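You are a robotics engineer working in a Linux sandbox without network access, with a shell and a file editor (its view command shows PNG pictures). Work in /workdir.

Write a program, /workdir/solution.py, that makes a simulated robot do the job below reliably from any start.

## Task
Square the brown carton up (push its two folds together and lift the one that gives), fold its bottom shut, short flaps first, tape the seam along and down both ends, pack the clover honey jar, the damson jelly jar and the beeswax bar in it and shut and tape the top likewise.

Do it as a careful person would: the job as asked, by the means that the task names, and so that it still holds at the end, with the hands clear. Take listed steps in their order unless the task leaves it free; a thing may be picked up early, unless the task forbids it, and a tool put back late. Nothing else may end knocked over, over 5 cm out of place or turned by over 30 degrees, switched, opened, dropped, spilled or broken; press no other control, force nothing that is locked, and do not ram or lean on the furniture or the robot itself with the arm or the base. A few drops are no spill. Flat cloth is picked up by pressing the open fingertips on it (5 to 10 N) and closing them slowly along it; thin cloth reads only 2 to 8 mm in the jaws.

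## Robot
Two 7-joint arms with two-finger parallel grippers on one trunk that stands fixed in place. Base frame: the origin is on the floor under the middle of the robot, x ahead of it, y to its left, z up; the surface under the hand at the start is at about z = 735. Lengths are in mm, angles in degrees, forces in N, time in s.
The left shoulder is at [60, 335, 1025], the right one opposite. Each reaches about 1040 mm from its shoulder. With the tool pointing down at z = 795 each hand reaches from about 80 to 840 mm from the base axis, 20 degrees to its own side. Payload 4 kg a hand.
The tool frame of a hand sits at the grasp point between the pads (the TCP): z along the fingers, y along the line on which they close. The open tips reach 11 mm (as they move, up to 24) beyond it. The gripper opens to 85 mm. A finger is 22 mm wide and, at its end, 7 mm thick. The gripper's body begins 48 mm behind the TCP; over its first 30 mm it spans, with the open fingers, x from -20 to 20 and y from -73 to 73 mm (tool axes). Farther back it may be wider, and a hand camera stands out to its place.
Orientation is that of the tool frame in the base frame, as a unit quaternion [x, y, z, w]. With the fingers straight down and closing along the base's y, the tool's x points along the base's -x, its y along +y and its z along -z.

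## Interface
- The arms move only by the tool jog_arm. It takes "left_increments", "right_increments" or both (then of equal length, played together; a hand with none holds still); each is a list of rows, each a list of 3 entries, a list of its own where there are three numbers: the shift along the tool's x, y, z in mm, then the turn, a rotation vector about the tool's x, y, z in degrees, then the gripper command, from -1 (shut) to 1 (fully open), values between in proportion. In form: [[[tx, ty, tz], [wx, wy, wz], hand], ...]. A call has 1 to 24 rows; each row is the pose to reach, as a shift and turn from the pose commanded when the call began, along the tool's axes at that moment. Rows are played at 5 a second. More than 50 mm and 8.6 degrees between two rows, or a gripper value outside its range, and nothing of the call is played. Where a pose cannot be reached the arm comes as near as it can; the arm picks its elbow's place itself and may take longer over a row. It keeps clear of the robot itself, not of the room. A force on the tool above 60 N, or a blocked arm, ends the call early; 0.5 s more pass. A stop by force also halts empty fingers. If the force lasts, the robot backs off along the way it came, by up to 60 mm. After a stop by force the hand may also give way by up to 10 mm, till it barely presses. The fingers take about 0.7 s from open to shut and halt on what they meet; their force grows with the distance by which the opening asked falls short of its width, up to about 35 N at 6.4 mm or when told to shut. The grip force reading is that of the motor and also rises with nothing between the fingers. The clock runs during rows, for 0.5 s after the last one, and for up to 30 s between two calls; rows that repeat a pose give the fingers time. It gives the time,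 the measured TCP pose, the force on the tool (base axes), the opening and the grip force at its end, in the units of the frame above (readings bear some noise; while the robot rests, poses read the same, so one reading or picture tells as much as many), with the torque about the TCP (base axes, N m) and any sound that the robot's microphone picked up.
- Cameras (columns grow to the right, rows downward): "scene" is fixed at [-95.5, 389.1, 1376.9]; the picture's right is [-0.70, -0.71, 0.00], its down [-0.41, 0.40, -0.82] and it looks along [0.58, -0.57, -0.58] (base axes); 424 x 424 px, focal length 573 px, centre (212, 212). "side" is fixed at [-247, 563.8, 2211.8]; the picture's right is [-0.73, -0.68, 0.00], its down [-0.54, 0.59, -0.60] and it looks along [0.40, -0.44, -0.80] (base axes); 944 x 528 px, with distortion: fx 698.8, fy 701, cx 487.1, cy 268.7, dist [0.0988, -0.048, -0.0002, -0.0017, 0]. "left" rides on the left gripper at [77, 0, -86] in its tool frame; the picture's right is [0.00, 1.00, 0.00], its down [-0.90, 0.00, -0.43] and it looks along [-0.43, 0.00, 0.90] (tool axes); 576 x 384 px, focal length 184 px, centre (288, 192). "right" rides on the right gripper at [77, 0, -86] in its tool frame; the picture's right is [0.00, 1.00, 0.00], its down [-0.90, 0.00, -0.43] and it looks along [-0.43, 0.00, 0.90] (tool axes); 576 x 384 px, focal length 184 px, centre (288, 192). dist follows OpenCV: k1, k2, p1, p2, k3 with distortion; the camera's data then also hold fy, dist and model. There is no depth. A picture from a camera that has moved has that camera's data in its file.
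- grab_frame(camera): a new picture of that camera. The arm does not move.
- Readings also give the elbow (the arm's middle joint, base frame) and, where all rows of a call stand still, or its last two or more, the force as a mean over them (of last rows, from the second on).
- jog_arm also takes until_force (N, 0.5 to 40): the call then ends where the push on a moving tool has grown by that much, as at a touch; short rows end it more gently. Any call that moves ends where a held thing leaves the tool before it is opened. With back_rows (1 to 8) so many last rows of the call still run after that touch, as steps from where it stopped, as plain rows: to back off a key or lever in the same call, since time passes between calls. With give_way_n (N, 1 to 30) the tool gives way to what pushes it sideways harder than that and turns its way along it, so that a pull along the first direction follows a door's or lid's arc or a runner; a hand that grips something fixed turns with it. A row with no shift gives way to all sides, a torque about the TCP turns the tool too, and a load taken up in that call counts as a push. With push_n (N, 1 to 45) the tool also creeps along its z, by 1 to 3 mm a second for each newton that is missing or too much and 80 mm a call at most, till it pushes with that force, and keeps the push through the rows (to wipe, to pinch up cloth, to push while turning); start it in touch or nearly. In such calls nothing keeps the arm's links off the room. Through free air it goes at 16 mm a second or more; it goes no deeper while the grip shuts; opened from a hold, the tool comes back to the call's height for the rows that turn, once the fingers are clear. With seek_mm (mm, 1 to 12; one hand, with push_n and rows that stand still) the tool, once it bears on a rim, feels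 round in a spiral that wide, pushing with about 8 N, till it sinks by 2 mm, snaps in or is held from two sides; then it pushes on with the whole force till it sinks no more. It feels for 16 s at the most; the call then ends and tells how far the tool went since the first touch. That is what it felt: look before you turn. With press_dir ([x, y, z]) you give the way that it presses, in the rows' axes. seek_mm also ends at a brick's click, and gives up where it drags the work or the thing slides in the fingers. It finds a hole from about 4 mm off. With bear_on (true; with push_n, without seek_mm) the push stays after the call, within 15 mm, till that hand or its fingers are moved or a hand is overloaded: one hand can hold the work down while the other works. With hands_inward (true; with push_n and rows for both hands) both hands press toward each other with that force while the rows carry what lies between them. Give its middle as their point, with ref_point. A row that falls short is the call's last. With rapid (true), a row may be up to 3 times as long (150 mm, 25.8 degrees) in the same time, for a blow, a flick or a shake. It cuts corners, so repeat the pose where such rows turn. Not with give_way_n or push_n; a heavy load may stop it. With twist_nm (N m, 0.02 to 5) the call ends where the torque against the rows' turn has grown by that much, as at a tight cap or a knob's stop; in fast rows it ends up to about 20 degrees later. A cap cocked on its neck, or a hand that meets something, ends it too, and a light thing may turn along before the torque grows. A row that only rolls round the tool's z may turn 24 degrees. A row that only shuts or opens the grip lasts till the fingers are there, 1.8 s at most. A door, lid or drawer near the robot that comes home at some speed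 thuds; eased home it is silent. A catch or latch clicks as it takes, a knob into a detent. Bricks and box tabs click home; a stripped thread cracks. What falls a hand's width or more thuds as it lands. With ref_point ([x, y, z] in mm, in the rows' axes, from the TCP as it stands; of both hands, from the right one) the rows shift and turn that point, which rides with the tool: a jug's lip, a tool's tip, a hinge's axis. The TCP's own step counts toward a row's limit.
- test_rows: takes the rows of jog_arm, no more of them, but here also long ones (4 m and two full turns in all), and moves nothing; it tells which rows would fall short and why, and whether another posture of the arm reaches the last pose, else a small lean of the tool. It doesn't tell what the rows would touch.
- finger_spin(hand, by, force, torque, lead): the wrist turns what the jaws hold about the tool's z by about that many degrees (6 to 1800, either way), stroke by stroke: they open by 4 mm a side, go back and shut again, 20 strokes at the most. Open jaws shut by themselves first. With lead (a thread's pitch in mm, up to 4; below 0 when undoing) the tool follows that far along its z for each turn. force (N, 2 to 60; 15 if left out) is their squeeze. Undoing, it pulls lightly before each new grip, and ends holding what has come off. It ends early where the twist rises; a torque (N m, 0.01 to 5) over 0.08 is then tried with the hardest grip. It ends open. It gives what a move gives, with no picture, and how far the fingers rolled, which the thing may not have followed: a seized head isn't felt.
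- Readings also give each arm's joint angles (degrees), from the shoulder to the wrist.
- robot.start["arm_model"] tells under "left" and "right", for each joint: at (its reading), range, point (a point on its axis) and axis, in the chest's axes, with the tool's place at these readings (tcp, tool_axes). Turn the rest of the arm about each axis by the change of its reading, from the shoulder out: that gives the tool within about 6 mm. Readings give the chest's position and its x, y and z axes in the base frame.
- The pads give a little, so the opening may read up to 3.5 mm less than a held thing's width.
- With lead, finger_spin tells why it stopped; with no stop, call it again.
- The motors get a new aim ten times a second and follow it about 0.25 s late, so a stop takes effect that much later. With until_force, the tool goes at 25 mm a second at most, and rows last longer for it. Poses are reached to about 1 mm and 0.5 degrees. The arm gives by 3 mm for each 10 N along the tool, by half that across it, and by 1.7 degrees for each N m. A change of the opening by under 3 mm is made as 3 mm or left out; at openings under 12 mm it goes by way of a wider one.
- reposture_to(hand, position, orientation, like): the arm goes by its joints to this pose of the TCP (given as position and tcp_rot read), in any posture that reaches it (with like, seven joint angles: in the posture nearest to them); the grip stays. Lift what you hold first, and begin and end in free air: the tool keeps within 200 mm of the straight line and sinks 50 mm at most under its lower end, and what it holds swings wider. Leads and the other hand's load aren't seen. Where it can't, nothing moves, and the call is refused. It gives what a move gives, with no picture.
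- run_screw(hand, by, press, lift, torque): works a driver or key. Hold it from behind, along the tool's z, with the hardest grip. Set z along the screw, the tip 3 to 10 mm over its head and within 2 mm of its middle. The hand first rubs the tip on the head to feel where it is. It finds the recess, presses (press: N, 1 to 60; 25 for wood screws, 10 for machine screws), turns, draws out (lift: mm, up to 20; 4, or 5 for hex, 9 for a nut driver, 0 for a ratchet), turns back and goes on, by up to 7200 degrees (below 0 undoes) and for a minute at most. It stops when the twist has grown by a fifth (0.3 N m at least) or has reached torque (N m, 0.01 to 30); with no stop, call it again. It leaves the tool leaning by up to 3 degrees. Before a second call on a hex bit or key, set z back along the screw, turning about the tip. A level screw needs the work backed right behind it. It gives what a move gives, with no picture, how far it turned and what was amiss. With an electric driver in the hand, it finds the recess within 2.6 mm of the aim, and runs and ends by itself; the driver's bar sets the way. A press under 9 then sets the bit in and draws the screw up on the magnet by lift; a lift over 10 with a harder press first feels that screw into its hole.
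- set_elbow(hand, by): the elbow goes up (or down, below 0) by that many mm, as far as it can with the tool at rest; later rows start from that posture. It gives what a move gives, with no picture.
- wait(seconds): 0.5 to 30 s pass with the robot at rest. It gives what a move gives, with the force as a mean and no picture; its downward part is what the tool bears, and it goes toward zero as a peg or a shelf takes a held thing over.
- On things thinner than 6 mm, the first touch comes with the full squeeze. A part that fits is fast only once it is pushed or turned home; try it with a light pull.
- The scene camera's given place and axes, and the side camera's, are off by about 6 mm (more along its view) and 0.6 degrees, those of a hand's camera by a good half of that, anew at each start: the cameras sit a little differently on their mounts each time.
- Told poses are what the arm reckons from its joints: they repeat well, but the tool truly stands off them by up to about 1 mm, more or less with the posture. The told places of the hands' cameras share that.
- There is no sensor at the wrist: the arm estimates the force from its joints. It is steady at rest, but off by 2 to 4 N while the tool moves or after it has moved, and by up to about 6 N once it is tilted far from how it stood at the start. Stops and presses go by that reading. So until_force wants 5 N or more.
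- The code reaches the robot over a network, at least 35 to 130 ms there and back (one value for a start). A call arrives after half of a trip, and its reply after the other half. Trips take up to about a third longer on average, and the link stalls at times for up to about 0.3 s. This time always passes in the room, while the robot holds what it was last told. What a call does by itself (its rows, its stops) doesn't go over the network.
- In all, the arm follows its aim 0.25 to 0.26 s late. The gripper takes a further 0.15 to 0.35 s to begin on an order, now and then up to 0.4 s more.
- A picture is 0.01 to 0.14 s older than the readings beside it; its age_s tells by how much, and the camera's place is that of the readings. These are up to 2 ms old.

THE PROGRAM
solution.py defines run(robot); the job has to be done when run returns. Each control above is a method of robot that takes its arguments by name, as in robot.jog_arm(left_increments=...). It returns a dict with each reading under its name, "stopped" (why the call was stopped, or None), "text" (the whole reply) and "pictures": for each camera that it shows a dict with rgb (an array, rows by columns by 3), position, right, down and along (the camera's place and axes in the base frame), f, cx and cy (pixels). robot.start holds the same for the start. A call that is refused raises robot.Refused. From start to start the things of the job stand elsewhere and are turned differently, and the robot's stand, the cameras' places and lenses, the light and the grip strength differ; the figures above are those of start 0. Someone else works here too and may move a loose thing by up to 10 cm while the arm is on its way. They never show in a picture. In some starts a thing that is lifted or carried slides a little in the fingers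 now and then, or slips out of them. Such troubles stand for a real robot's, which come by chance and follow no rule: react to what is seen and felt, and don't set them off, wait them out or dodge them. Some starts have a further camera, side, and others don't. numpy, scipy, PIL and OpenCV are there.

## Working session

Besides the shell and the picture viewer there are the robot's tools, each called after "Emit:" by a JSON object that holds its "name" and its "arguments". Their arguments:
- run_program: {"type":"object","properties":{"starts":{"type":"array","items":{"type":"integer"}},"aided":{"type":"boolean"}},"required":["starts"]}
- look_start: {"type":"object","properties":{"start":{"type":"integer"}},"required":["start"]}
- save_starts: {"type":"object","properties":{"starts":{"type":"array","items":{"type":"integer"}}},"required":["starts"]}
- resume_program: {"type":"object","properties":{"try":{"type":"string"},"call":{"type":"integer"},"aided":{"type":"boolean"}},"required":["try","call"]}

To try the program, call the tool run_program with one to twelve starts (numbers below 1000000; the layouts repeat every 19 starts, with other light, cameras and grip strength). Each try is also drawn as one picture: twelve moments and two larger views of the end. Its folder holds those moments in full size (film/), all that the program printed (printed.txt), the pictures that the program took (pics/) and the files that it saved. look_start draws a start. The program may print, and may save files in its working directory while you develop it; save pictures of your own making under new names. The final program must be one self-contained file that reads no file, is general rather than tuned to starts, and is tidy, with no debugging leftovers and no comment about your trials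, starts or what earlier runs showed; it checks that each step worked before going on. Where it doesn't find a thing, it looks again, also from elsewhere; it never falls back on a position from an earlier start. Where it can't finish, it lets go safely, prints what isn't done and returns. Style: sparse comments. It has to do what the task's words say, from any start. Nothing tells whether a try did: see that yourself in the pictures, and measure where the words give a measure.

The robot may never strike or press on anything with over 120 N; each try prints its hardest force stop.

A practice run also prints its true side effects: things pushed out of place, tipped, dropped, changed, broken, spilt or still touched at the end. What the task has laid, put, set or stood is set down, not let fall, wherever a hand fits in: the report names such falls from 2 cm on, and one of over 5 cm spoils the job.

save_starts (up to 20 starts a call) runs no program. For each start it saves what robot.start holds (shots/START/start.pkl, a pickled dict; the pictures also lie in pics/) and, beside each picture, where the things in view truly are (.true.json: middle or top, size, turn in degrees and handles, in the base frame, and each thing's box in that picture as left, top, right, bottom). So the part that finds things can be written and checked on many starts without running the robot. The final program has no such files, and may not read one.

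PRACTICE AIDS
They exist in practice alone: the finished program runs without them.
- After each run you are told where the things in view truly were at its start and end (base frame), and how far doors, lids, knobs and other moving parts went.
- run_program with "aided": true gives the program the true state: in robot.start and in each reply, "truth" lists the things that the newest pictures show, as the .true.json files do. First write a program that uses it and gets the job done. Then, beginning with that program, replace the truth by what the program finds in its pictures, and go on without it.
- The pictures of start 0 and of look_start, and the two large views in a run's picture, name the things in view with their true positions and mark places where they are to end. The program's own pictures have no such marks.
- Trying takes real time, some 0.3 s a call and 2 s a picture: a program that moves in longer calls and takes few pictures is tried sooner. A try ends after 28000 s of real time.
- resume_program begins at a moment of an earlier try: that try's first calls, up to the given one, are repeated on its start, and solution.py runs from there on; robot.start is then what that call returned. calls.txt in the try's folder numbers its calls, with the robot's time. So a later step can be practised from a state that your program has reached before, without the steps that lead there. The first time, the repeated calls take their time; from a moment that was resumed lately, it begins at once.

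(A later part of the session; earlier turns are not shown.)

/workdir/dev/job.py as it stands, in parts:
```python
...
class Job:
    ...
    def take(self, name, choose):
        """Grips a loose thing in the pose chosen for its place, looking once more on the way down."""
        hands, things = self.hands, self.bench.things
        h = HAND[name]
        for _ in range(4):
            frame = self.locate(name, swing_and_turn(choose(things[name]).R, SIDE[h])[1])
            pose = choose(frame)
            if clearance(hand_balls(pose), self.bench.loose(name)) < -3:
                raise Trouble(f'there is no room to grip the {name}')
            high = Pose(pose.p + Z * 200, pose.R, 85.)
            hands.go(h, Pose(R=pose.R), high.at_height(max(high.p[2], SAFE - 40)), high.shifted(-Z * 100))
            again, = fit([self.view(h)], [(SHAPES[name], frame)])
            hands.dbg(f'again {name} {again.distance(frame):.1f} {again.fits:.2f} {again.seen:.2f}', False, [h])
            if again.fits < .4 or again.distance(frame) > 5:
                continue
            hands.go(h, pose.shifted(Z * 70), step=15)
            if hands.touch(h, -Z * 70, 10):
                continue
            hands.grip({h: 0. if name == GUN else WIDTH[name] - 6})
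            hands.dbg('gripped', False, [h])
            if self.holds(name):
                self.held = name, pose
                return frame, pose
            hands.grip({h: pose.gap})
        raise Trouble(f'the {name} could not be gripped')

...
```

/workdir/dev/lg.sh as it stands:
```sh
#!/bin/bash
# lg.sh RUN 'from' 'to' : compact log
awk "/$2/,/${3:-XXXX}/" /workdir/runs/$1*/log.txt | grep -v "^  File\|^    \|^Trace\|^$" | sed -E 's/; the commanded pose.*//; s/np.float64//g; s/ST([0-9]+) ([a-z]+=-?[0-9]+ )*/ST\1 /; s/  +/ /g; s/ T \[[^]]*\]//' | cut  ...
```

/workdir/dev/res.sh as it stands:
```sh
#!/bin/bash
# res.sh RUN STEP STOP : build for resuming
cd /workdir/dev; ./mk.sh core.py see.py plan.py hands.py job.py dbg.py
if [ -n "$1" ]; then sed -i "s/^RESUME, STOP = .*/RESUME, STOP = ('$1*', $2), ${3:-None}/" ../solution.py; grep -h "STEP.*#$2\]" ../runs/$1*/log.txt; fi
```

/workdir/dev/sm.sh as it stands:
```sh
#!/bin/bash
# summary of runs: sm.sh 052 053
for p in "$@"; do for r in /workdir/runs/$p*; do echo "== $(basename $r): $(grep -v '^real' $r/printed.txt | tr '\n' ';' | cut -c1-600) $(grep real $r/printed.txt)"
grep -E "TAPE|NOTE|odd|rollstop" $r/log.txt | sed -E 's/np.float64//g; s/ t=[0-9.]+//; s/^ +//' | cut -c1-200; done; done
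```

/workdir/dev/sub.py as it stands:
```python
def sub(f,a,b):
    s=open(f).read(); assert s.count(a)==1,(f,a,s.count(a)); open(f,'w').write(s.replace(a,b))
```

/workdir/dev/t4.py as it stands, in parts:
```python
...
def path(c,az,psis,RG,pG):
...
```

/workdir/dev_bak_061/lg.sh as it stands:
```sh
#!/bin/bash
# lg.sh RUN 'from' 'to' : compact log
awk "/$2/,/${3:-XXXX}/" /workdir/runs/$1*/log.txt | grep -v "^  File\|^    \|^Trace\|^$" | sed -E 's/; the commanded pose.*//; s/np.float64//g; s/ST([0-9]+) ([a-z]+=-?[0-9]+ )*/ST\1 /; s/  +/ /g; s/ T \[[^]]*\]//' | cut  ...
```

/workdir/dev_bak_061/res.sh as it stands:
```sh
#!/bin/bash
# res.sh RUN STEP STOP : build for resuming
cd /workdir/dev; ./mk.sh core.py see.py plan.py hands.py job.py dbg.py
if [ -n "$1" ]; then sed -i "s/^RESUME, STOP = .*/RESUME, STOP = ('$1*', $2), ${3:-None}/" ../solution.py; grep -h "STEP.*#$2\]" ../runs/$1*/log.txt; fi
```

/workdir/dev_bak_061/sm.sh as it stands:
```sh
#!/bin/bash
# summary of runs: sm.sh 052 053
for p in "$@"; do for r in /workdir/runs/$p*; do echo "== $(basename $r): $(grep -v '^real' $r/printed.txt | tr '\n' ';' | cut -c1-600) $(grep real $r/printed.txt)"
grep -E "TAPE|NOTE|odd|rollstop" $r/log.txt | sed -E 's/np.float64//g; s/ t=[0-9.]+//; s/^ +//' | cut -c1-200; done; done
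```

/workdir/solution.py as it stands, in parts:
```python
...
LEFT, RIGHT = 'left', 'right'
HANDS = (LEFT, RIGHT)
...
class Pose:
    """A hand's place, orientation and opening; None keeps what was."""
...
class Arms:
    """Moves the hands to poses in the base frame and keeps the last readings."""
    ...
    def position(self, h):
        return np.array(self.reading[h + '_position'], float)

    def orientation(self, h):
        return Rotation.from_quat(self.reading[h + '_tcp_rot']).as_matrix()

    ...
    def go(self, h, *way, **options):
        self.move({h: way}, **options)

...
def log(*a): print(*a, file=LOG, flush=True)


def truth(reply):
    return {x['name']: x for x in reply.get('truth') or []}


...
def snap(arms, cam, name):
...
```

```bash
cd /workdir/dev; ./sm.sh 065 | grep -v "TAPE \[(1.0), (1.0), (1.0)\]" | cut -c1-230; grep -h LOST ../runs/065*/log.txt | grep -v Trouble| awk '{print $6,$7,$8,$9,$10,$11,$12,$13}' | sort | uniq -c
```

```text
== 065_start39: Trouble at "pack the clover honey jar": stopped in row 5 (left hand): the held thing left the tool; the commanded pose is now the measured one;Done.; real 1382
NOTE ['left hand out of reach, approached as far as the arm can: row 7 (row 7: joint 6, 7 at its end (1 is at the shoulder); short by 20.0 mm and 7.0 degrees)']
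[odd] n=2
NOTE ['left hand out of reach, approached as far as the arm can: row 1 (row 1: joint 6, 7 at its end (1 is at the shoulder); short by 26.0 mm and 0.0 degrees)']
[odd] n=4
== 065_start40: drop ([542.0, -474.0, 822.0], 109.0, 88);Trouble at "tape the bottom": test drop;Trouble at "tape the top": stopped in row 7 (right hand): the held thing left the tool; the commanded pose is now the measured one;Tr
[odd] n=544
[TAPE [(1.0), (1.0), (0.34146341463414637)]] n=560
[TAPE [(1.0), (1.0), (0.34146341463414637)]] n=581
== 065_start41: drop ([536.0, -443.0, 822.0], 111.0, 90);Trouble at "tape the top": test drop;Done.; real 1546
[odd] n=527
== 065_start42: Done.; real 1304
NOTE ['right hand out of reach, approached as far as the arm can: row 10 (row 10: joint 6, 7 at its end (1 is at the shoulder); short by 3.0 mm and 3.0 degrees)']
[odd] n=3
NOTE ['right hand out of reach, approached as far as the arm can: row 1 (row 1: joint 6, 7 at its end (1 is at the shoulder); short by 19.0 mm and 0.0 degrees)']
== 065_start43: Trouble at "tape the top": stopped in row 18 (right hand): the held thing left the tool; the commanded pose is now the measured one;Done.; real 1387
[odd] n=179
[odd] n=462
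== 065_start44: Done.; real 1269
NOTE ['left hand out of reach, approached as far as the arm can: row 6 (row 6: joint 6, 7 at its end (1 is at the shoulder); short by 7.0 mm and 2.0 degrees)']
[odd] n=2
NOTE ['left hand out of reach, approached as far as the arm can: row 1 (row 1: joint 6, 7 at its end (1 is at the shoulder); short by 30.0 mm and 0.0 degrees)']
[odd] n=4
== 065_start45: drop ([496.0, -466.0, 823.0], 122.0, 88);Trouble at "tape the top": test drop;Done.; real 1492
== 065_start46: Done.; real 1309
== 065_start47: drop ([516.0, -456.0, 822.0], 118.0, 90);Trouble at "tape the bottom": test drop;Trouble at "pack the beeswax bar": the left hand is out of reach;Trouble at "pack the beeswax bar": the left hand is out of reach;Tro
NOTE ['right hand out of reach, approached as far as the arm can: row 10 (row 10: joint 6, 7 at its end (1 is at the shoulder); short by 6.0 mm and 6.0 degrees)']
[odd] n=3
NOTE ['right hand out of reach, approached as far as the arm can: row 1 (row 1: joint 6, 7 at its end (1 is at the shoulder); short by 10.0 mm and 0.0 degrees)']
NOTE ['left hand out of reach, approached as far as the arm can: row 2 (row 2: joint 6 at its end (1 is at the shoulder); short by 0.0 mm and 3.0 degrees)']
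NOTE ['left hand out of reach, approached as far as the arm can: row 2 (row 2: joint 6 at its end (1 is at the shoulder); short by 0.0 mm and 3.0 degrees)']
NOTE ['left hand out of reach, approached as far as the arm can: row 2 (row 2: joint 6 at its end (1 is at the shoulder); short by 0.0 mm and 3.0 degrees)']
== 065_start48: Done.; real 1306
== 065_start49: drop ([549.0, -461.0, 822.0], 108.0, 90);Trouble at "tape the bottom": test drop;Done.; real 1432
== 065_start50: Trouble at "tape the bottom": stopped in row 1 (right hand): the held thing left the tool; the commanded pose is now the measured one;Trouble at "pack the beeswax bar": stopped in row 4 (left hand): the held thing 
[odd] n=3
      1 1 (right hand): t move go seal 
     12 11 (left hand): t move both roll_over 
      4 11 (right hand): move both roll_over  
      1 18 (right hand): move go roll_up  
      1 3 (right hand): t move both roll_over 
      1 4 (left hand): th move rise put_in 
      1 5 (left hand): th move rise put_in 
      1 7 (right hand): t move go roll_up 
      1 9 (left hand): th move rise put_in 
```

```bash
cd /workdir/dev; ./lg.sh 065_start47 'STEP pack the beeswax' 'Trouble' 200 | sed -E 's/\| (clover|damson|red|brown) [^|]*//g' | head -30; grep -A12 "^\[trouble" ../runs/065_start47/log.txt | grep -A1 "put_in\|take" | head -8
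```

```text
[STEP pack the beeswax bar #9] t=903.0 n=457
 ST78 | box [ 445. -206. 787.] 23.1 | beeswax [580, 115, 747] -160 0
 find beeswax bar 582.0 116.2 19.9 sk -0.0 fits 1.00 seen 1.00
 ST79 | box [ 445. -206. 787.] 23.1 | beeswax [580, 115, 747] -160 0
 find carton 444.6 -206.0 23.4 sk 0.0 fits 0.92 seen 1.00
[parked] t=910.7 n=464
 l [ 469.8 129.9 1064.7] lag [-0.2 -0.1 -0.3] F [ 0.7 0.9 -1.7] 84.8 9 22 -25 78 9 82 56
 r [ 469.7 -469.9 1065. ] lag [-0.3 0.1 0. ] F [-0.2 0.8 -2.4] 85.2 -54 26 -55 81 21 84 89
 ST80 | box [ 445. -206. 787.] 23.1 | beeswax [580, 115, 747] -160 0 
 find beeswax bar 580.0 116.5 20.7 sk 0.0 fits 1.00 seen 1.00
 NOTE ['left hand out of reach, approached as far as the arm can: row 2 (row 2: joint 6 at its end (1 is at the shoulder); short by 0.0 mm and 3.0 degrees)']
[trouble] t=915.7 n=468
 l [ 632.1 133.8 1039.4] lag [0. 0. 0.] F [ 0. -0.2 -1.2] 84.8 11 60 -35 14 22 117 136
 r [ 469.6 -470.3 1065. ] lag [-0.4 -0.3 0. ] F [-0.6 1.8 -1.9] 85.2 -54 26 -55 81 21 84 89
 ST81 | box [ 445. -206. 787.] 23.1 | beeswax [580, 115, 747] -160 0 
    self.put_in(name, box)
    ~~~~~~~~~~~^^^^^^^^^^^
  File "solution.py", line 1515, in put_in
    _, pose = self.take(name, lambda frame: self.bench.grasp(name, frame)[0])
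--
--
    self.put_in(name, box)
    ~~~~~~~~~~~^^^^^^^^^^^
```

```bash
cd /workdir/dev; grep TAPE ../runs/065_start50/log.txt | sed 's/np.float64//g'; ./lg.sh 065_start50 'STEP tape the top' 'STEP put' 150 | sed -E 's/\| (clover|damson|beeswax|brown) [^|]*//g' | grep -vE "^ l |parked|find|^ ST" | head -60
```

```text
[TAPE [(1.0), (1.0), (1.0)]] t=474.3 n=225
[TAPE [(1.0), (1.0), (1.0)]] t=1278.0 n=622
[STEP tape the top #11] t=823.0 n=412
[again tape gun 2.1 0.91 0.81] t=842.0 n=424
 r [ 468.6 -655.7 864.7] lag [-0.3 -0.5 0.7] F [1. 2.1 0.2] 85.3 -77 44 -21 101 -46 44 124
[gripped] t=851.5 n=427
 r [ 468.8 -655.3 764.5] lag [-0.1 -0.1 0.5] F [1.5 0.4 2.6] 22.1 -78 58 -24 101 -49 34 134
[straddle] t=857.4 n=430
[missing 3.4 free [-0.4 0.5] aim [-119.5 -56. ] roller [ -0.5 -123.8 -57.2]] t=870.1 n=436
 r [ 541.6 -438. 921.1] lag [ 0.4 -2.4 0.6] F [ 1.8 -0.4 -2.4] 22.1 -78 100 -116 105 70 69 164
[missing -0.3 free [-0.4 0.5] aim [-115.8 -56. ] roller [ 0.2 -123.8 -58.4]] t=871.1 n=437
 r [ 540.9 -435.9 921.9] lag [ 1.1 -3.8 1.4] F [ 2.3 -5.2 -2.1] 22.1 -78 99 -115 106 71 68 164
[upA roller [ -1. -123. -14.8]] t=873.4 n=438
 r [ 540. -435.3 965.5] lag [ 0.2 -3.2 1. ] F [ 4.3 -4.6 -2. ] 22.1 -77 95 -119 104 68 70 162
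[missing 0.5 free [-0.4 0.5] aim [-100. 7.5] roller [ 0.6 -103. 12.4]] t=884.1 n=441
 r [ 504.3 -349.3 1033.1] lag [ 0.3 -1.9 5.3] F [ 2.3 -2.8 6.7] 22.1 -74 72 -123 123 80 66 139
[half roller [ 0.3 -23.9 11.7]] t=888.0 n=442
 r [ 459.4 -242.4 1039.1] lag [-0.4 0.3 4.2] F [1. 0.4 5.7] 22.1 -61 50 -122 133 86 65 111
[mid roller [ 3.6 39.4 11.7]] t=899.5 n=446
 r [ 427. -163.8 1039.5] lag [0.2 0.9 4.1] F [2.3 0.4 4.8] 22.1 -43 32 -114 134 86 65 94
[elbow roller [ 2.5 38.8 11.4]] t=901.1 n=447
 r [ 426.6 -164.7 1039.2] lag [-0.2 -0. 3.8] F [1.6 0.7 5.6] 22.1 -30 47 -119 134 87 88 91
[endtop roller [ -0.2 102.3 11. ]] t=904.6 n=448
 r [ 390.6 -81.6 1036. ] lag [-0.7 -0.9 3.2] F [1.1 0.2 5.2] 22.1 -1 35 -97 127 82 90 83
[missing 1.4 free [ 0.8 -0.2] aim [119.5 -7. ] roller [ -0.3 125. -9.1]] t=913.1 n=451
 r [347.9 21. 974. ] lag [-1.4 2.2 0.5] F [-0.2 5.3 -4. ] 22.1 59 43 -42 109 77 99 88
[missing -0.3 free [ 0.8 -0.2] aim [118. -7.] roller [ -1.1 125.1 -9.5]] t=913.8 n=452
 r [347.4 20.2 974.2] lag [-2.5 2.7 0.7] F [-1. 6.1 -3.2] 22.1 59 43 -42 109 77 98 87
[wallB roller [ -0.9 125.1 -57.8]] t=916.4 n=453
 r [347.6 20.3 925.9] lag [-2.3 2.8 1.4] F [-0.2 4.5 -3.6] 22.1 61 49 -40 111 79 97 81
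[cut-40 roller [ -0.1 125.8 -57.7]] t=918.6 n=454
 r [360. -8.7 947.8] lag [-2.3 3.3 0.4] F [-1.1 7.9 -5.3] 22.1 52 38 -45 120 80 87 76
[cut-34 roller [ -0.2 127.6 -55. ]] t=920.0 n=455
 r [365.4 -23.3 958.7] lag [-3.8 5. 2.5] F [-2.7 9.1 -0.4] 22.1 46 33 -47 124 81 80 74
[cut-28 roller [ -0.6 130.7 -52.7]] t=921.3 n=456
 r [372.2 -38. 967.8] lag [-4.2 7.2 4.6] F [-4.4 9.9 2.7] 22.1 38 26 -50 127 82 72 74
[cut-22 roller [ 0.1 136.4 -49.9]] t=922.7 n=457
 r [377.8 -53.2 975.6] lag [-6. 9.6 7.5] F [-5.4 13.8 7.8] 22.1 28 20 -53 131 84 62 72
[up roller [ 0.4 170.4 39.6]] t=930.8 n=460
 r [ 360.1 -5.9 1061.6] lag [ 0.3 0.2 -0.3] F [ 0.7 1.5 -4. ] 22.1 34 18 -56 114 69 75 93
[elbow roller [ 0.4 170.1 39.6]] t=932.8 n=461
 r [ 360.2 -6.1 1061.6] lag [ 0.4 -0. -0.3] F [ 0.4 1.7 -2.2] 22.1 22 38 -89 113 81 102 85
[back roller [ -0.4 -205.7 -23.9]] t=939.9 n=463
 r [ 571.7 -507.5 959.8] lag [0.1 0.1 1.5] F [ 1.2 1.3 -2.8] 22.1 -66 106 -141 90 81 95 169
[set] t=948.8 n=466
 r [ 468.6 -655.6 775.6] lag [0. 0. 0.] F [0.9 0.7 0. ] 22.1 -101 110 -105 100 84 68 32
 r [ 470. -470.5 1065.3] lag [ 0. -0.5 0.3] F [1.8 1.2 0.2] 85.3 -54 26 -55 81 21 84 89
[trouble] t=966.5 n=475
 r [ 394.7 -227.4 1040.1] lag [-0.4 -0.2 0.1] F [2.6 0.3 1.3] 85.3 -17 10 -39 100 6 73 -1
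<run_path>.Trouble: the tape is not on all the way
 r [ 470.1 -470.2 1064.6] lag [ 0.1 -0.2 -0.4] F [1.3 0.6 1.6] 85.3 -47 22 -42 82 14 82 96
[again tape gun 2.3 0.90 0.81] t=989.9 n=492
 r [ 469.7 -656.6 863.7] lag [-0.1 -0.4 -0.3] F [1.6 1.9 2. ] 85.3 -88 50 -39 100 -28 37 109
[gripped] t=998.7 n=495
 r [ 469.7 -656.7 763.8] lag [-0.1 -0.5 -0.2] F [1.5 0.1 3.1] 22.4 -87 63 -39 101 -26 26 116
[straddle] t=1004.9 n=498
[missing 3.3 free [ 0.2 -0.1] aim [-119.5 -56. ] roller [ 0.7 -124.3 -58.3]] t=1019.1 n=504
 r [ 549. -439.7 920.7] lag [ 1.1 -1.9 0.1] F [ 4. -2.3 -2.6] 22.1 -76 103 -120 103 73 74 164
[missing 1.0 free [ 0.2 -0.1] aim [-115.8 -56. ] roller [ 0.3 -123. -58.7]] t=1020.1 n=505
 r [ 547.4 -437.8 921.3] lag [ 1. -3.4 0.7] F [ 3. -4. -2.2] 22.1 -76 102 -120 104 74 73 164
[missing 0.1 free [ 0.2 -0.1] aim [-114.7 -56. ] roller [ 1. -122.8 -59.2]] t=1020.9 n=506
 r [ 547. -437.2 921.2] lag [ 1.1 -3.8 0.6] F [ 4.1 -4.9 -2. ] 22.1 -76 102 -120 104 74 73 163
```

```bash
cd /workdir/dev; cat x9.py; python x9.py 065
```

```text
# tape pass statistics
import glob,re,sys,numpy as np
V=lambda s:np.array([float(v) for v in s.split()])
for r in sorted(sum([glob.glob(f'/workdir/runs/{p}*') for p in sys.argv[1:]],[])):
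    L=open(r+'/log.txt').read().split('\n'); row=None
    for i,l in enumerate(L):
        if l.startswith('[straddle'): row=[r[14:].replace('_start','/')]; snd=''
        if row is None: continue
        m=re.match(r'\[(.*)\] t=\S+ n=\S+(.*)',l)
        if m: snd+=''.join(w[0] for w in m[2].split())
        m=re.match(r'\[missing (\S+) free \[(.*?)\] aim \[(.*?)\]',l)
        if m: free,aim=V(m[2]),V(m[3])
        m=re.match(r'\[(upA|half|endtop|wallB|cut-\d+|back) roller \[(.*?)\]',l)
        if m:
            p=V(m[2]); g=(p[1:]-aim-free); gap=re.search(r'\] (\S+) -?\d+ -?\d+ -?\d+ -?\d+ -?\d+ -?\d+ -?\d+$',L[i+1])[1]
            row.append({'upA':f'A {-g[0]:.1f} y{p[1]:.1f}','half':f'T {g[1]:.1f}','endtop':f'{g[1]:.1f}','wallB':f'B {g[0]:.1f} y{p[1]:.1f}'}.get(m[1],m[1])+f' {snd}'+(f' g{gap}' if gap not in('22.0','22.4') else '')+' |'); snd=''
        if l.startswith(('[TAPE','[trouble')): print(*row,re.findall(r'\((\d\.\d\d?)',l) if 'TAPE' in l else 'trouble'); row=None
065/39 A 6.8 y-124.6 rr g22.1 | T 4.1 rrrr g22.1 | 3.8 rrrr g22.1 | B 5.6 y123.1 rr g22.1 | cut-40 s g22.1 | back  g22.1 | ['1.0', '1.0', '1.0']
065/39 A 6.8 y-125.0 rsrr g22.1 | T 4.9 rrrr g22.1 | 4.5 rrrr g22.1 | B 5.4 y125.2 rrsr g22.1 | cut-40 s g22.1 | back  g22.1 | ['1.0', '1.0', '1.0']
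065/40 A 7.3 y-122.3 rr g21.8 | T 5.5 rrrr g21.8 | 5.3 rrrr g21.8 | B 6.5 y125.2 rr g22.6 | cut-40 s g22.6 | back  g21.8 | ['1.0', '1.0', '1.0']
065/40 back  g0.0 | trouble
065/40 A 6.5 y-119.9 r g22.6 | T 6.4 r g21.8 | 5.5 srr g21.8 | B 7.3 y127.9 rrsr g22.6 | cut-40 rs g22.6 | back  g21.8 | ['1.0', '1.0', '0.34']
065/40 A 8.7 y-122.6 rsrr g22.6 | T 7.0 rrrr g21.8 | 6.5 rrrr g21.8 | B 7.7 y124.9 rrsr g21.8 | cut-40 s g21.8 | back  g21.8 | ['1.0', '1.0', '1.0']
065/41 A 5.7 y-121.6 rr | T 4.3 rrrr | 4.1 rrrr | B 4.8 y122.4 rr | cut-40 s | back  | ['1.0', '1.0', '1.0']
065/41 A 7.2 y-122.2 rsrr | T 5.3 rrrr | 5.0 rrrr | B 7.3 y123.5 rrsr | cut-40 s | back  | ['1.0', '1.0', '1.0']
065/42 A 5.8 y-123.3 rr g22.1 | T 5.0 rrrr g22.1 | 4.7 rrrr g22.1 | B 4.9 y122.6 rr g22.1 | cut-40 s | back  g22.1 | ['1.0', '1.0', '1.0']
065/42 A 6.4 y-123.6 rsrr g22.1 | T 4.7 rrrr g22.1 | 4.6 rrrrr g22.1 | B 5.5 y125.6 rrsr g22.1 | cut-40 s g22.1 | back  g22.1 | ['1.0', '1.0', '1.0']
065/43 A 6.6 y-123.8 rr | T 4.9 rrrr | 4.7 rrrr | B 5.2 y121.9 rr | cut-40 s | back  | ['1.0', '1.0', '1.0']
065/43 back  g0.0 | trouble
065/43 A 7.7 y-124.7 rsrr | T 5.7 rrrr | 5.2 rrrr | B 7.1 y124.2 rrsr | cut-40 s | back  | ['1.0', '1.0', '1.0']
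065/44 A 6.1 y-124.2 rr | T 4.8 rrrr | 4.4 rrrr | B 4.5 y122.9 rr | cut-40 s | back  | ['1.0', '1.0', '1.0']
065/44 A 6.3 y-124.7 rsrr | T 4.7 rrrr | 4.3 rrrr | B 5.7 y124.9 rrsr | cut-40 s | back  | ['1.0', '1.0', '1.0']
065/45 A 5.8 y-122.7 rr g22.1 | T 4.7 rrrr g22.1 | 4.3 rrrr g22.1 | B 4.8 y123.0 rr | cut-40 s g22.7 | back  g22.1 | ['1.0', '1.0', '1.0']
065/45 A 8.0 y-122.5 rsrr | T 5.6 rrrr g22.1 | 5.1 rrrr g22.1 | B 5.9 y123.5 rrsr | cut-40 s | back  g22.1 | ['1.0', '1.0', '1.0']
065/46 A 5.5 y-123.0 rr | T 4.7 rrrr | 4.4 rrrr | B 5.5 y122.4 rr | cut-40 s | back  | ['1.0', '1.0', '1.0']
065/46 A 6.6 y-123.8 rsrr g22.3 | T 5.2 rrrr | 4.9 rrrr | B 5.6 y123.6 rrsr | cut-40 s | back  | ['1.0', '1.0', '1.0']
065/47 A 7.0 y-120.9 rr | T 5.7 rrrr | 5.0 rrrr | B 6.4 y124.1 rr | cut-40 s | back  | ['1.0', '1.0', '1.0']
065/48 A 5.9 y-123.1 rr | T 5.0 rrrr | 4.7 rrrr | B 4.9 y121.6 rr | cut-40 s | back  | ['1.0', '1.0', '1.0']
065/48 A 6.6 y-124.4 rsrr | T 4.9 rrrr | 4.4 rrrr | B 5.4 y124.7 rrsr | cut-40 s | back  | ['1.0', '1.0', '1.0']
065/49 A 6.8 y-120.9 rr | T 6.2 rrrr | 5.3 rrrr | B 6.5 y122.9 rr | cut-40 s | back  | ['1.0', '1.0', '1.0']
065/49 A 6.8 y-122.6 rsrr | T 4.8 rrrr | 4.2 rrrr | B 6.2 y125.6 rrsr | cut-40 s | back  | ['1.0', '1.0', '1.0']
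065/50 A 6.2 y-122.8 rr g22.1 | T 4.0 rrrr g22.1 | 3.3 rrrr g22.1 | B 5.9 y125.1 rr g22.1 | cut-40 s g22.1 | back  g22.1 | trouble
065/50 A 6.8 y-123.0  g22.1 | T 3.7  g22.1 | 3.0  g22.1 | B 6.3 y125.1  g22.1 | cut-40  g22.1 | cut-34  g22.1 | cut-28  g22.1 | cut-22  g22.1 | back  g22.1 | trouble
065/50 A 7.9 y-122.4  g22.1 | T 6.5  g22.1 | 5.2  g22.1 | B 6.9 y124.4  g22.1 | cut-40  g22.1 | cut-34  g22.1 | cut-28  g22.1 | cut-22  g22.1 | back  g22.1 | trouble
065/50 A 8.6 y-124.7 rsrr g22.1 | T 6.6 rrrr g22.1 | 5.5 rrrr g22.1 | B 6.8 y125.2 rrsr g22.1 | cut-40 s g22.1 | back  g22.1 | ['1.0', '1.0', '1.0']
```

```bash
cd /workdir/dev; cat crop.py | head -30; grep -nE "^\[(STEP|trouble|straddle|back|TAPE|gripped|set)|find carton|heard" ../runs/065_start50/log.txt | sed -n '/STEP fold the top/,$p' | cut -c1-150;  awk '/STEP tape the top/,0' ../runs/065_start50/log.txt | grep -E "^   ST[0-9]+" | sed -E 's/\| (clover|damson|beeswax|brown) [^|]*//g' | cut -c1-200 | head -24
```

```text
import sys,glob,cv2,numpy as np
run=glob.glob(f'/workdir/runs/{sys.argv[1]}*')[0]; cols=int(sys.argv[2]); k=float(sys.argv[3]); ims=[]
for a in sys.argv[4:]:
    n,*b=a.split(':'); im=cv2.imread(glob.glob(f'{run}/d{int(n):03d}_*.png')[0])
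    x0,x1,y0,y1=map(int,b[0].split(',')) if b else (140,436,0,230)
    im=cv2.resize(im[y0:y1,x0:x1],None,fx=k,fy=k,interpolation=cv2.INTER_CUBIC); cv2.putText(im,n,(4,16),0,.55,(0,255,255),2); ims.append(im)
H,W=max(i.shape[0] for i in ims),max(i.shape[1] for i in ims)
ims=[np.pad(i,((0,H-i.shape[0]),(0,W-i.shape[1]),(0,0))) for i in ims]
while len(ims)%cols: ims.append(ims[0]*0)
cv2.imwrite('/workdir/v/a.png',np.vstack([np.hstack(ims[k:k+cols]) for k in range(0,len(ims),cols)]))
401:[STEP fold the top #10] t=764.6 n=392
403:   find carton 444.6 -206.7 22.8 sk 0.0 fits 0.87 seen 1.00
417:   find carton 445.1 -206.0 22.9 sk 3.3 fits 0.97 seen 1.00 folds [53.1 53. ]
418:[STEP tape the top #11] t=823.0 n=412
422:   find carton 444.9 -206.2 22.9 sk 3.3 fits 0.97 seen 1.00 folds [52.9 52.9]
428:[gripped] t=851.5 n=427
430:[straddle] t=857.4 n=430
466:[back roller [  -0.4 -205.7  -23.9]] t=939.9 n=463
468:[set] t=948.8 n=466
474:   find carton 447.8 -210.0 23.7 sk 3.3 fits 0.97 seen 1.00 folds [53.1 53.1]
475:[trouble] t=966.5 n=475
493:   find carton 447.7 -209.9 23.7 sk 3.4 fits 0.98 seen 1.00 folds [53. 53.]
495:   find carton 447.7 -209.7 23.7 sk 3.3 fits 0.97 seen 1.00 folds [53.1 53. ]
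501:[gripped] t=998.7 n=495
503:[straddle] t=1004.9 n=498
545:[back roller [   0.8 -204.8  -25.5]] t=1089.0 n=534
547:[set] t=1097.8 n=537
553:   find carton 450.9 -214.7 24.4 sk 3.2 fits 0.97 seen 1.00 folds [53.3 53.2]
554:[trouble] t=1115.9 n=546
572:   find carton 450.8 -214.6 24.3 sk 3.3 fits 0.98 seen 1.00 folds [52.9 52.8]
574:   find carton 451.0 -214.5 24.3 sk 3.3 fits 0.98 seen 1.00 folds [53.  52.9]
580:[gripped] t=1148.0 n=566
582:[straddle] t=1154.8 n=569
614:[back roller [  -0.2 -205.4  -24.4]] t=1234.8 n=600
616:[set] t=1244.2 n=603
622:   find carton 452.0 -216.6 24.5 sk 2.0 fits 0.93 seen 1.00 folds [90. 90.]
631:[TAPE [np.float64(1.0), np.float64(1.0), np.float64(1.0)]] t=1278.0 n=622
632:[STEP put the tape gun back #12] t=1278.0 n=622
640:[gripped] t=1296.2 n=634
642:[set] t=1301.4 n=637
   ST68 btf=53 ftf=53 lbf=90 ltf=89 lw=88 rtf=89 | box [ 444.5 -206.   787. ] 22.9 | red [501, -620, 764] 25 0
   ST69 bbf=90 btf=53 fbf=90 ftf=53 lbf=90 ltf=89 lw=88 rbf=90 rtf=89 | box [ 444.5 -206.   787. ] 22.9 
   ST70 btf=53 ftf=53 lbf=90 ltf=89 lw=88 rtf=89 | box [ 444.5 -206.   787. ] 22.9 | red [501, -620, 764] 25 0
   ST71 btf=53 ftf=53 lbf=90 ltf=89 lw=88 rtf=89 | box [ 444.5 -206.   787. ] 22.9 | red [501, -620, 764] 25 0
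   ST72 bbf=90 btf=53 fbf=90 ftf=53 lbf=90 ltf=89 lw=88 rbf=90 rtf=89 | box [ 447.  -209.5  787. ] 23.7 
   ST73 bbf=90 btf=53 fbf=90 ftf=53 lbf=90 ltf=89 lw=88 rbf=90 rtf=89 
   ST74 btf=53 ftf=53 lbf=90 ltf=89 lw=88 rtf=89 | box [ 447.  -209.5  787. ] 23.7 | red [501, -621, 764] 25 0
   ST75 bbf=90 btf=53 fbf=90 ftf=53 lbf=90 ltf=89 lw=88 rbf=90 rtf=89 
   ST76 bbf=90 btf=53 fbf=90 ftf=53 lbf=90 ltf=89 lw=88 rbf=90 rtf=89 
   ST77 btf=53 ftf=53 lbf=90 ltf=89 lw=88 rtf=89 | box [ 447.  -209.5  787. ] 23.7 | red [501, -621, 764] 25 0
   ST78 btf=53 ftf=53 lbf=90 ltf=89 lw=88 rtf=89 | box [ 447.  -209.5  787. ] 23.7 | red [501, -621, 764] 25 0
   ST79 bbf=90 btf=53 fbf=90 ftf=53 lbf=90 ltf=89 lw=88 rbf=90 rtf=89 
   ST80 bbf=90 btf=53 fbf=90 ftf=53 lbf=90 ltf=89 lw=88 rbf=90 rtf=89 
   ST81 btf=53 ftf=53 lbf=90 ltf=89 lw=88 rtf=89 | box [ 450.5 -214.   787. ] 24.5 | red [501, -621, 764] 25 0
   ST82 bbf=90 btf=53 fbf=90 ftf=53 lbf=90 ltf=89 lw=88 rbf=90 rtf=89 
   ST83 bbf=90 btf=53 fbf=90 ftf=53 lbf=90 ltf=89 lw=88 rbf=90 rtf=89 
   ST84 btf=53 ftf=53 lbf=90 ltf=89 lw=88 rtf=89 | box [ 450.5 -214.   787. ] 24.5 | red [501, -621, 764] 25 0
   ST85 btf=53 ftf=53 lbf=90 ltf=89 lw=88 rtf=89 | box [ 450.5 -214.   787. ] 24.5 | red [501, -621, 764] 25 0
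   ST86 bbf=90 btf=90 fbf=90 ftf=90 lbf=90 ltf=90 lw=88 rtf=90 | box [ 451.5 -215.5  787. ] 24.6 
   ST87 bbf=90 btf=90 fbf=90 ftf=90 lbf=90 ltf=90 lw=88 rtf=90 | box [ 451.5 -215.5  787. ] 24.6 
   ST88 bbf=90 btf=90 fbf=90 ftf=90 lbf=90 ltf=90 lw=88 rtf=90 | box [ 451.5 -215.5  787. ] 24.6 | red [502, -622, 764] 25 0
   ST89 btf=90 ftf=90 lbf=90 ltf=90 lw=88 rtf=90 | box [ 451.5 -215.5  787. ] 24.6 | red [502, -622, 764] 25 0
   ST90 btf=90 ftf=90 lbf=90 ltf=90 lw=88 rtf=90 | box [ 451.5 -215.5  787. ] 24.6 | red [502, -622, 764] 25 0
   ST91 bbf=90 btf=90 ftf=90 lbf=90 ltf=90 lw=88 rtf=90 | red [502, -622, 764] 25 0
```

```bash
cd /workdir/runs/065_start50; ls film; ls pics | wc -l; ls pics | tail -5; sed -n 428,436p calls.txt | cut -c1-150; sed -n 580,612p log.txt | grep -A1 -E "upA|half" | cut -c1-150;  cd ../065_start40; ls film; grep -E "^\[(straddle|upA|half|mid|endtop|wallB)" log.txt | cut -c1-90
```

```text
00_0s.png
01_45s.png
02_81s.png
03_135s.png
04_217s.png
05_354s.png
06_495s.png
07_671s.png
08_827s.png
09_967s.png
10_1116s.png
11_1316s.png
192
686_right.png
689_right.json
689_right.png
703_right.json
703_right.png
428 854.0 s jog_arm
429 856.2 s jog_arm
430 857.4 s jog_arm
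431 858.5 s jog_arm
432 862.1 s jog_arm
433 865.6 s jog_arm
434 867.4 s jog_arm
435 868.5 s jog_arm
436 870.1 s jog_arm
[upA roller [  -0.  -124.7  -16.4]] t=1171.3 n=577 snap rip rip
   r [ 552.2 -441.9  964.6] lag [ 0.9 -4.1  0.2] F [ 3.2 -4.6 -3.3] T [-1.1 -0.5 -0.1] 22.1 -71 101 -128 100 73 81 162
--
[half roller [  2.1 -25.1  12. ]] t=1186.6 n=582 rip rip rip
   r [ 467.  -250.6 1039.3] lag [0.3 0.1 6.8] F [-0.5 -0.4 13.1] T [-0.2  0.  -0.2] 22.1 -54 61 -127 133 88 79 114
00_0s.png
01_47s.png
02_87s.png
03_151s.png
04_220s.png
05_370s.png
06_483s.png
07_701s.png
08_821s.png
09_1008s.png
10_1134s.png
11_1345s.png
[straddle] t=498.0 n=255
[upA roller [  -0.8 -122.3  -15.9]] t=515.7 n=264 rip rip
[half roller [  0.5 -24.4  12.3]] t=530.3 n=268 rip rip rip
[mid roller [ 0.7 37.4 11.9]] t=541.0 n=272 rip rip
[endtop roller [ -0.1 101.7  12.1]] t=546.0 n=274 rip rip
[wallB roller [ -0.4 125.2 -58.1]] t=557.9 n=279 rip
[straddle] t=941.3 n=468
[straddle] t=1006.7 n=505
[upA roller [  -0.3 -119.9  -16.2]] t=1023.7 n=514 rip
[half roller [  2.8 -26.   10.6]] t=1039.0 n=519
[mid roller [ 2.3 38.2 10.1]] t=1050.0 n=523 snap
[endtop roller [  1.  101.9   9.7]] t=1055.4 n=525 rip rip
[wallB roller [  0.1 127.9 -59.4]] t=1066.5 n=529 rip snap rip
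[straddle] t=1184.8 n=593
[upA roller [  -0.5 -122.6  -16.3]] t=1201.8 n=602 snap rip rip
[half roller [  2.2 -25.4  11.1]] t=1217.1 n=607 rip rip rip
[mid roller [ 1.6 39.  10.9]] t=1227.8 n=611 rip rip
[endtop roller [  0.7 100.5  10.6]] t=1233.2 n=613 rip rip
[wallB roller [  0.4 124.9 -58.7]] t=1245.9 n=619 rip snap rip
```

```bash
cd /workdir/dev; python - <<'EOF'
import sys; sys.path.insert(0,'/workdir/dev')
from sub import sub
sub('job.py', "hands.go(h, Pose(R=pose.R), high.at_height", "hands.go(h, high.at_height")
EOF
cp hook.py hook_dropjob.py; cat > hook.py <<'EOF'


_dbg = Arms.dbg
def dbg2(a, tag, picture=False, hands=HANDS, job=None):
    _dbg(a, tag, picture, hands, job)
    if tag.split()[0] in ('straddle', 'upA', 'half', 'endtop', 'wallB', 'back'):
        r = a.robot.grab_frame(camera=RIGHT); t = truth(r).get('red tape gun')
        snap(a, RIGHT, tag.split()[0])
        if t: log('   INHAND', (t['centre'] - a.position(RIGHT)) @ a.orientation(RIGHT), t['yaw'], t['tilt'])
        if tag.split()[0] in ('upA', 'half'): snap(a, LEFT, 'l'); snap(a, 'scene', 's')
Arms.dbg = dbg2
EOF
./res.sh 065_start50 11 12; cat hook.py >> ../solution.py
```

```text
[STEP tape the top #11] t=823.0 n=412
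```

Emit:
{"name": "resume_program", "arguments": {"try": "065_start50", "call": 412, "aided": true}}

```text
start 50: the program ran to its end; ended at 1284 s after 260 calls; force stops 0; side effects: none; picture: runs/066_start50/film.png
truly, at the start (base frame, mm): brown carton middle [343.0, 0.0, 737.0], turned -69.0 degrees; clover honey jar middle [313.0, 308.0, 768.0], turned 173.0 degrees; brown carton inside top [302.0, -17.0, 813.0], turned -69.0 degrees; damson jelly jar middle [414.0, 241.0, 768.0], turned -74.0 degrees; beeswax bar middle [520.0, 132.0, 747.0], turned 82.0 degrees; brown carton left wall middle [331.0, 32.0, 743.0], turned to 2.0 degrees (shut 90.0, open 0.0); brown carton left top flap middle [410.0, 63.0, 743.0], turned to 0.0 degrees (shut 90.0, open 0.0); brown carton front top flap middle [426.0, 31.0, 737.0], turned to 0.0 degrees (shut 90.0, open 0.0); brown carton back wall middle [397.0, -140.0, 746.0], turned to 178.0 degrees (shut 90.0, open 0.0); brown carton left bottom flap middle [252.0, 2.0, 743.0], turned to 0.0 degrees (shut 90.0, open 0.0); brown carton back top flap middle [480.0, -108.0, 746.0], turned to 0.0 degrees (shut 90.0, open 0.0); brown carton front bottom flap middle [261.0, -32.0, 737.0], turned to 0.0 degrees (shut 90.0, open 0.0); brown carton back bottom flap middle [314.0, -172.0, 746.0], turned to 0.0 degrees (shut 90.0, open 0.0); brown carton right top flap middle [489.0, -143.0, 739.0], turned to -0.0 degrees (shut 90.0, open 0.0); carton leaflet middle [684.0, -97.0, 868.0], turned -92.0 degrees
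truly, at the end (base frame, mm): brown carton middle [520.0, -181.0, 787.0], turned -66.0 degrees; clover honey jar middle [419.0, -145.0, 775.0], turned 179.0 degrees; brown carton inside top [450.0, -212.0, 743.0], turned -66.0 degrees; damson jelly jar middle [483.0, -285.0, 775.0], turned -60.0 degrees; beeswax bar middle [451.0, -216.0, 754.0], turned 115.0 degrees; brown carton right top flap middle [480.0, -283.0, 834.0], turned to 90.0 degrees (shut 90.0, open 0.0); brown carton right wall middle [497.0, -317.0, 787.0], turned to 87.5 degrees (shut 90.0, open 0.0); brown carton back top flap middle [417.0, -234.0, 838.0], turned to 90.3 degrees (shut 90.0, open 0.0); red tape gun middle [503.0, -622.0, 764.0], turned 25.0 degrees; brown carton front top flap middle [485.0, -196.0, 838.0], turned to 90.3 degrees (shut 90.0, open 0.0); brown carton left top flap middle [422.0, -147.0, 834.0], turned to 90.0 degrees (shut 90.0, open 0.0); brown carton back wall middle [382.0, -250.0, 787.0], turned to 92.5 degrees (shut 90.0, open 0.0); brown carton left wall middle [405.0, -113.0, 787.0], turned to 87.5 degrees (shut 90.0, open 0.0); carton leaflet middle [686.0, -96.0, 868.0], turned -92.0 degrees; brown carton back bottom flap middle [417.0, -234.0, 737.0], turned to 90.0 degrees (shut 90.0, open 0.0); brown carton front bottom flap middle [485.0, -196.0, 737.0], turned to 90.0 degrees (shut 90.0, open 0.0)
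truly, parts that move: brown carton left wall turns from 90 (shut) to 0 (open) degrees: 2 at the start, 2 to 133.3 on the way, 87.5 at the end; brown carton left top flap turns from 90 (shut) to 0 (open) degrees: 0 at the start, 0 to 111.5 on the way, 90 at the end; brown carton front top flap turns from 90 (shut) to 0 (open) degrees: 0 at the start, 0 to 90.9 on the way, 90.3 at the end; brown carton back wall turns from 90 (shut) to 0 (open) degrees: 178 at the start, 46.7 to 178 on the way, 92.5 at the end; brown carton left bottom flap turns from 90 (shut) to 0 (open) degrees: 0 at the start, 0 to 148.3 on the way, 89.7 at the end; brown carton back top flap turns from 90 (shut) to 0 (open) degrees: 0 at the start, 0 to 90.3 on the way, 90.3 at the end; brown carton front bottom flap turns from 90 (shut) to 0 (open) degrees: 0 at the start, 0 to 90.3 on the way, 90 at the end; brown carton back bottom flap turns from 90 (shut) to 0 (open) degrees: 0 at the start, 0 to 90.3 on the way, 90 at the end
Trouble at "tape the top": the tape is not on all the way
Trouble at "tape the top": the tape is not on all the way
Done.
real 1051
```

```bash
cd /workdir/runs/066_start50; grep -E "^\[(straddle|upA|half|endtop|wallB|back)|INHAND" log.txt | cut -c1-90 | paste - - | cut -c1-170; ls d*upA* d*_l.png d*_s.png d*half* | grep png | tr '\n' ' '
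```

```text
[straddle] t=855.5 n=430	   INHAND [ 30.  -17.8  31.9] 25.0 0
[upA roller [  -0.5 -123.   -15.5]] t=872.3 n=440	   INHAND [ 20.7 -17.3  41.3] 108.0 92
[half roller [  1.1 -24.2  11.7]] t=887.2 n=448	   INHAND [ 20.9 -17.9  41.3] -44.0 93
[endtop roller [  0.4 103.1  10.8]] t=904.0 n=458	   INHAND [ 20.4 -17.4  41. ] -58.0 93
[wallB roller [ -0.8 125.2 -57.8]] t=915.7 n=464	   INHAND [ 20.2 -17.2  41.3] -63.0 92
[back roller [   0.5 -205.   -23.6]] t=939.2 n=476	   INHAND [ 21.5 -16.7  42.4] 107.0 92
[straddle] t=1012.6 n=515	   INHAND [ 30.2 -18.1  30.3] 25.0 0
[upA roller [  -0.2 -122.9  -16.3]] t=1029.8 n=526	   INHAND [ 19.9 -16.9  41.6] 108.0 92
[half roller [  2.8 -24.8  11.6]] t=1045.5 n=535	   INHAND [ 19.4 -17.5  41.3] -37.0 93
[endtop roller [ -0.9 102.3  10.3]] t=1061.6 n=545	   INHAND [ 19.  -18.1  40.5] -61.0 92
[wallB roller [  0.5 123.6 -58.3]] t=1075.1 n=554	   INHAND [ 19.  -17.6  40.7] -63.0 92
[back roller [   0.6 -205.1  -25. ]] t=1098.9 n=566	   INHAND [ 20.2 -16.9  41.5] 109.0 92
[straddle] t=1162.1 n=603	   INHAND [ 30.6 -18.2  30.7] 25.0 0
[upA roller [   0.5 -124.6  -16.1]] t=1178.6 n=613 snap rip rip	   INHAND [ 30.8 -17.2  30.6] 115.0 90
[half roller [  1.6 -24.9  11.4]] t=1194.1 n=622 rip rip rip	   INHAND [ 30.7 -17.8  29.9] -66.0 90
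[endtop roller [  0.1 102.2  10.5]] t=1210.7 n=632 rip rip	   INHAND [ 30.1 -17.5  29.8] -66.0 90
[wallB roller [ -0.  124.7 -58.7]] t=1222.9 n=639 rip snap rip	   INHAND [ 30.1 -18.   30.1] -66.0 90
[back roller [   0.8 -203.7  -24.7]] t=1240.2 n=648	   INHAND [ 31.  -17.1  30.3] 115.0 89
d006_upA.png d007_l.png d008_s.png d009_half.png d010_l.png d011_s.png d023_upA.png d024_l.png d025_s.png d026_half.png d027_l.png d028_s.png d040_upA.png d041_l.png d042_s.png d043_half.png d044_l.png d045_s.png 
```

```bash
cd /workdir/dev; ls ../runs/066_start50/d*straddle*.png ../runs/066_start50/d*back*.png; python crop.py 066 3 0.9 5:60,516,0,330 6:60,516,0,330 9:60,516,0,330 39:60,516,0,330 40:60,516,0,330 48:60,516,0,330
```

```text
../runs/066_start50/d005_straddle.png
../runs/066_start50/d014_back.png
../runs/066_start50/d022_straddle.png
../runs/066_start50/d031_back.png
../runs/066_start50/d039_straddle.png
../runs/066_start50/d048_back.png
```

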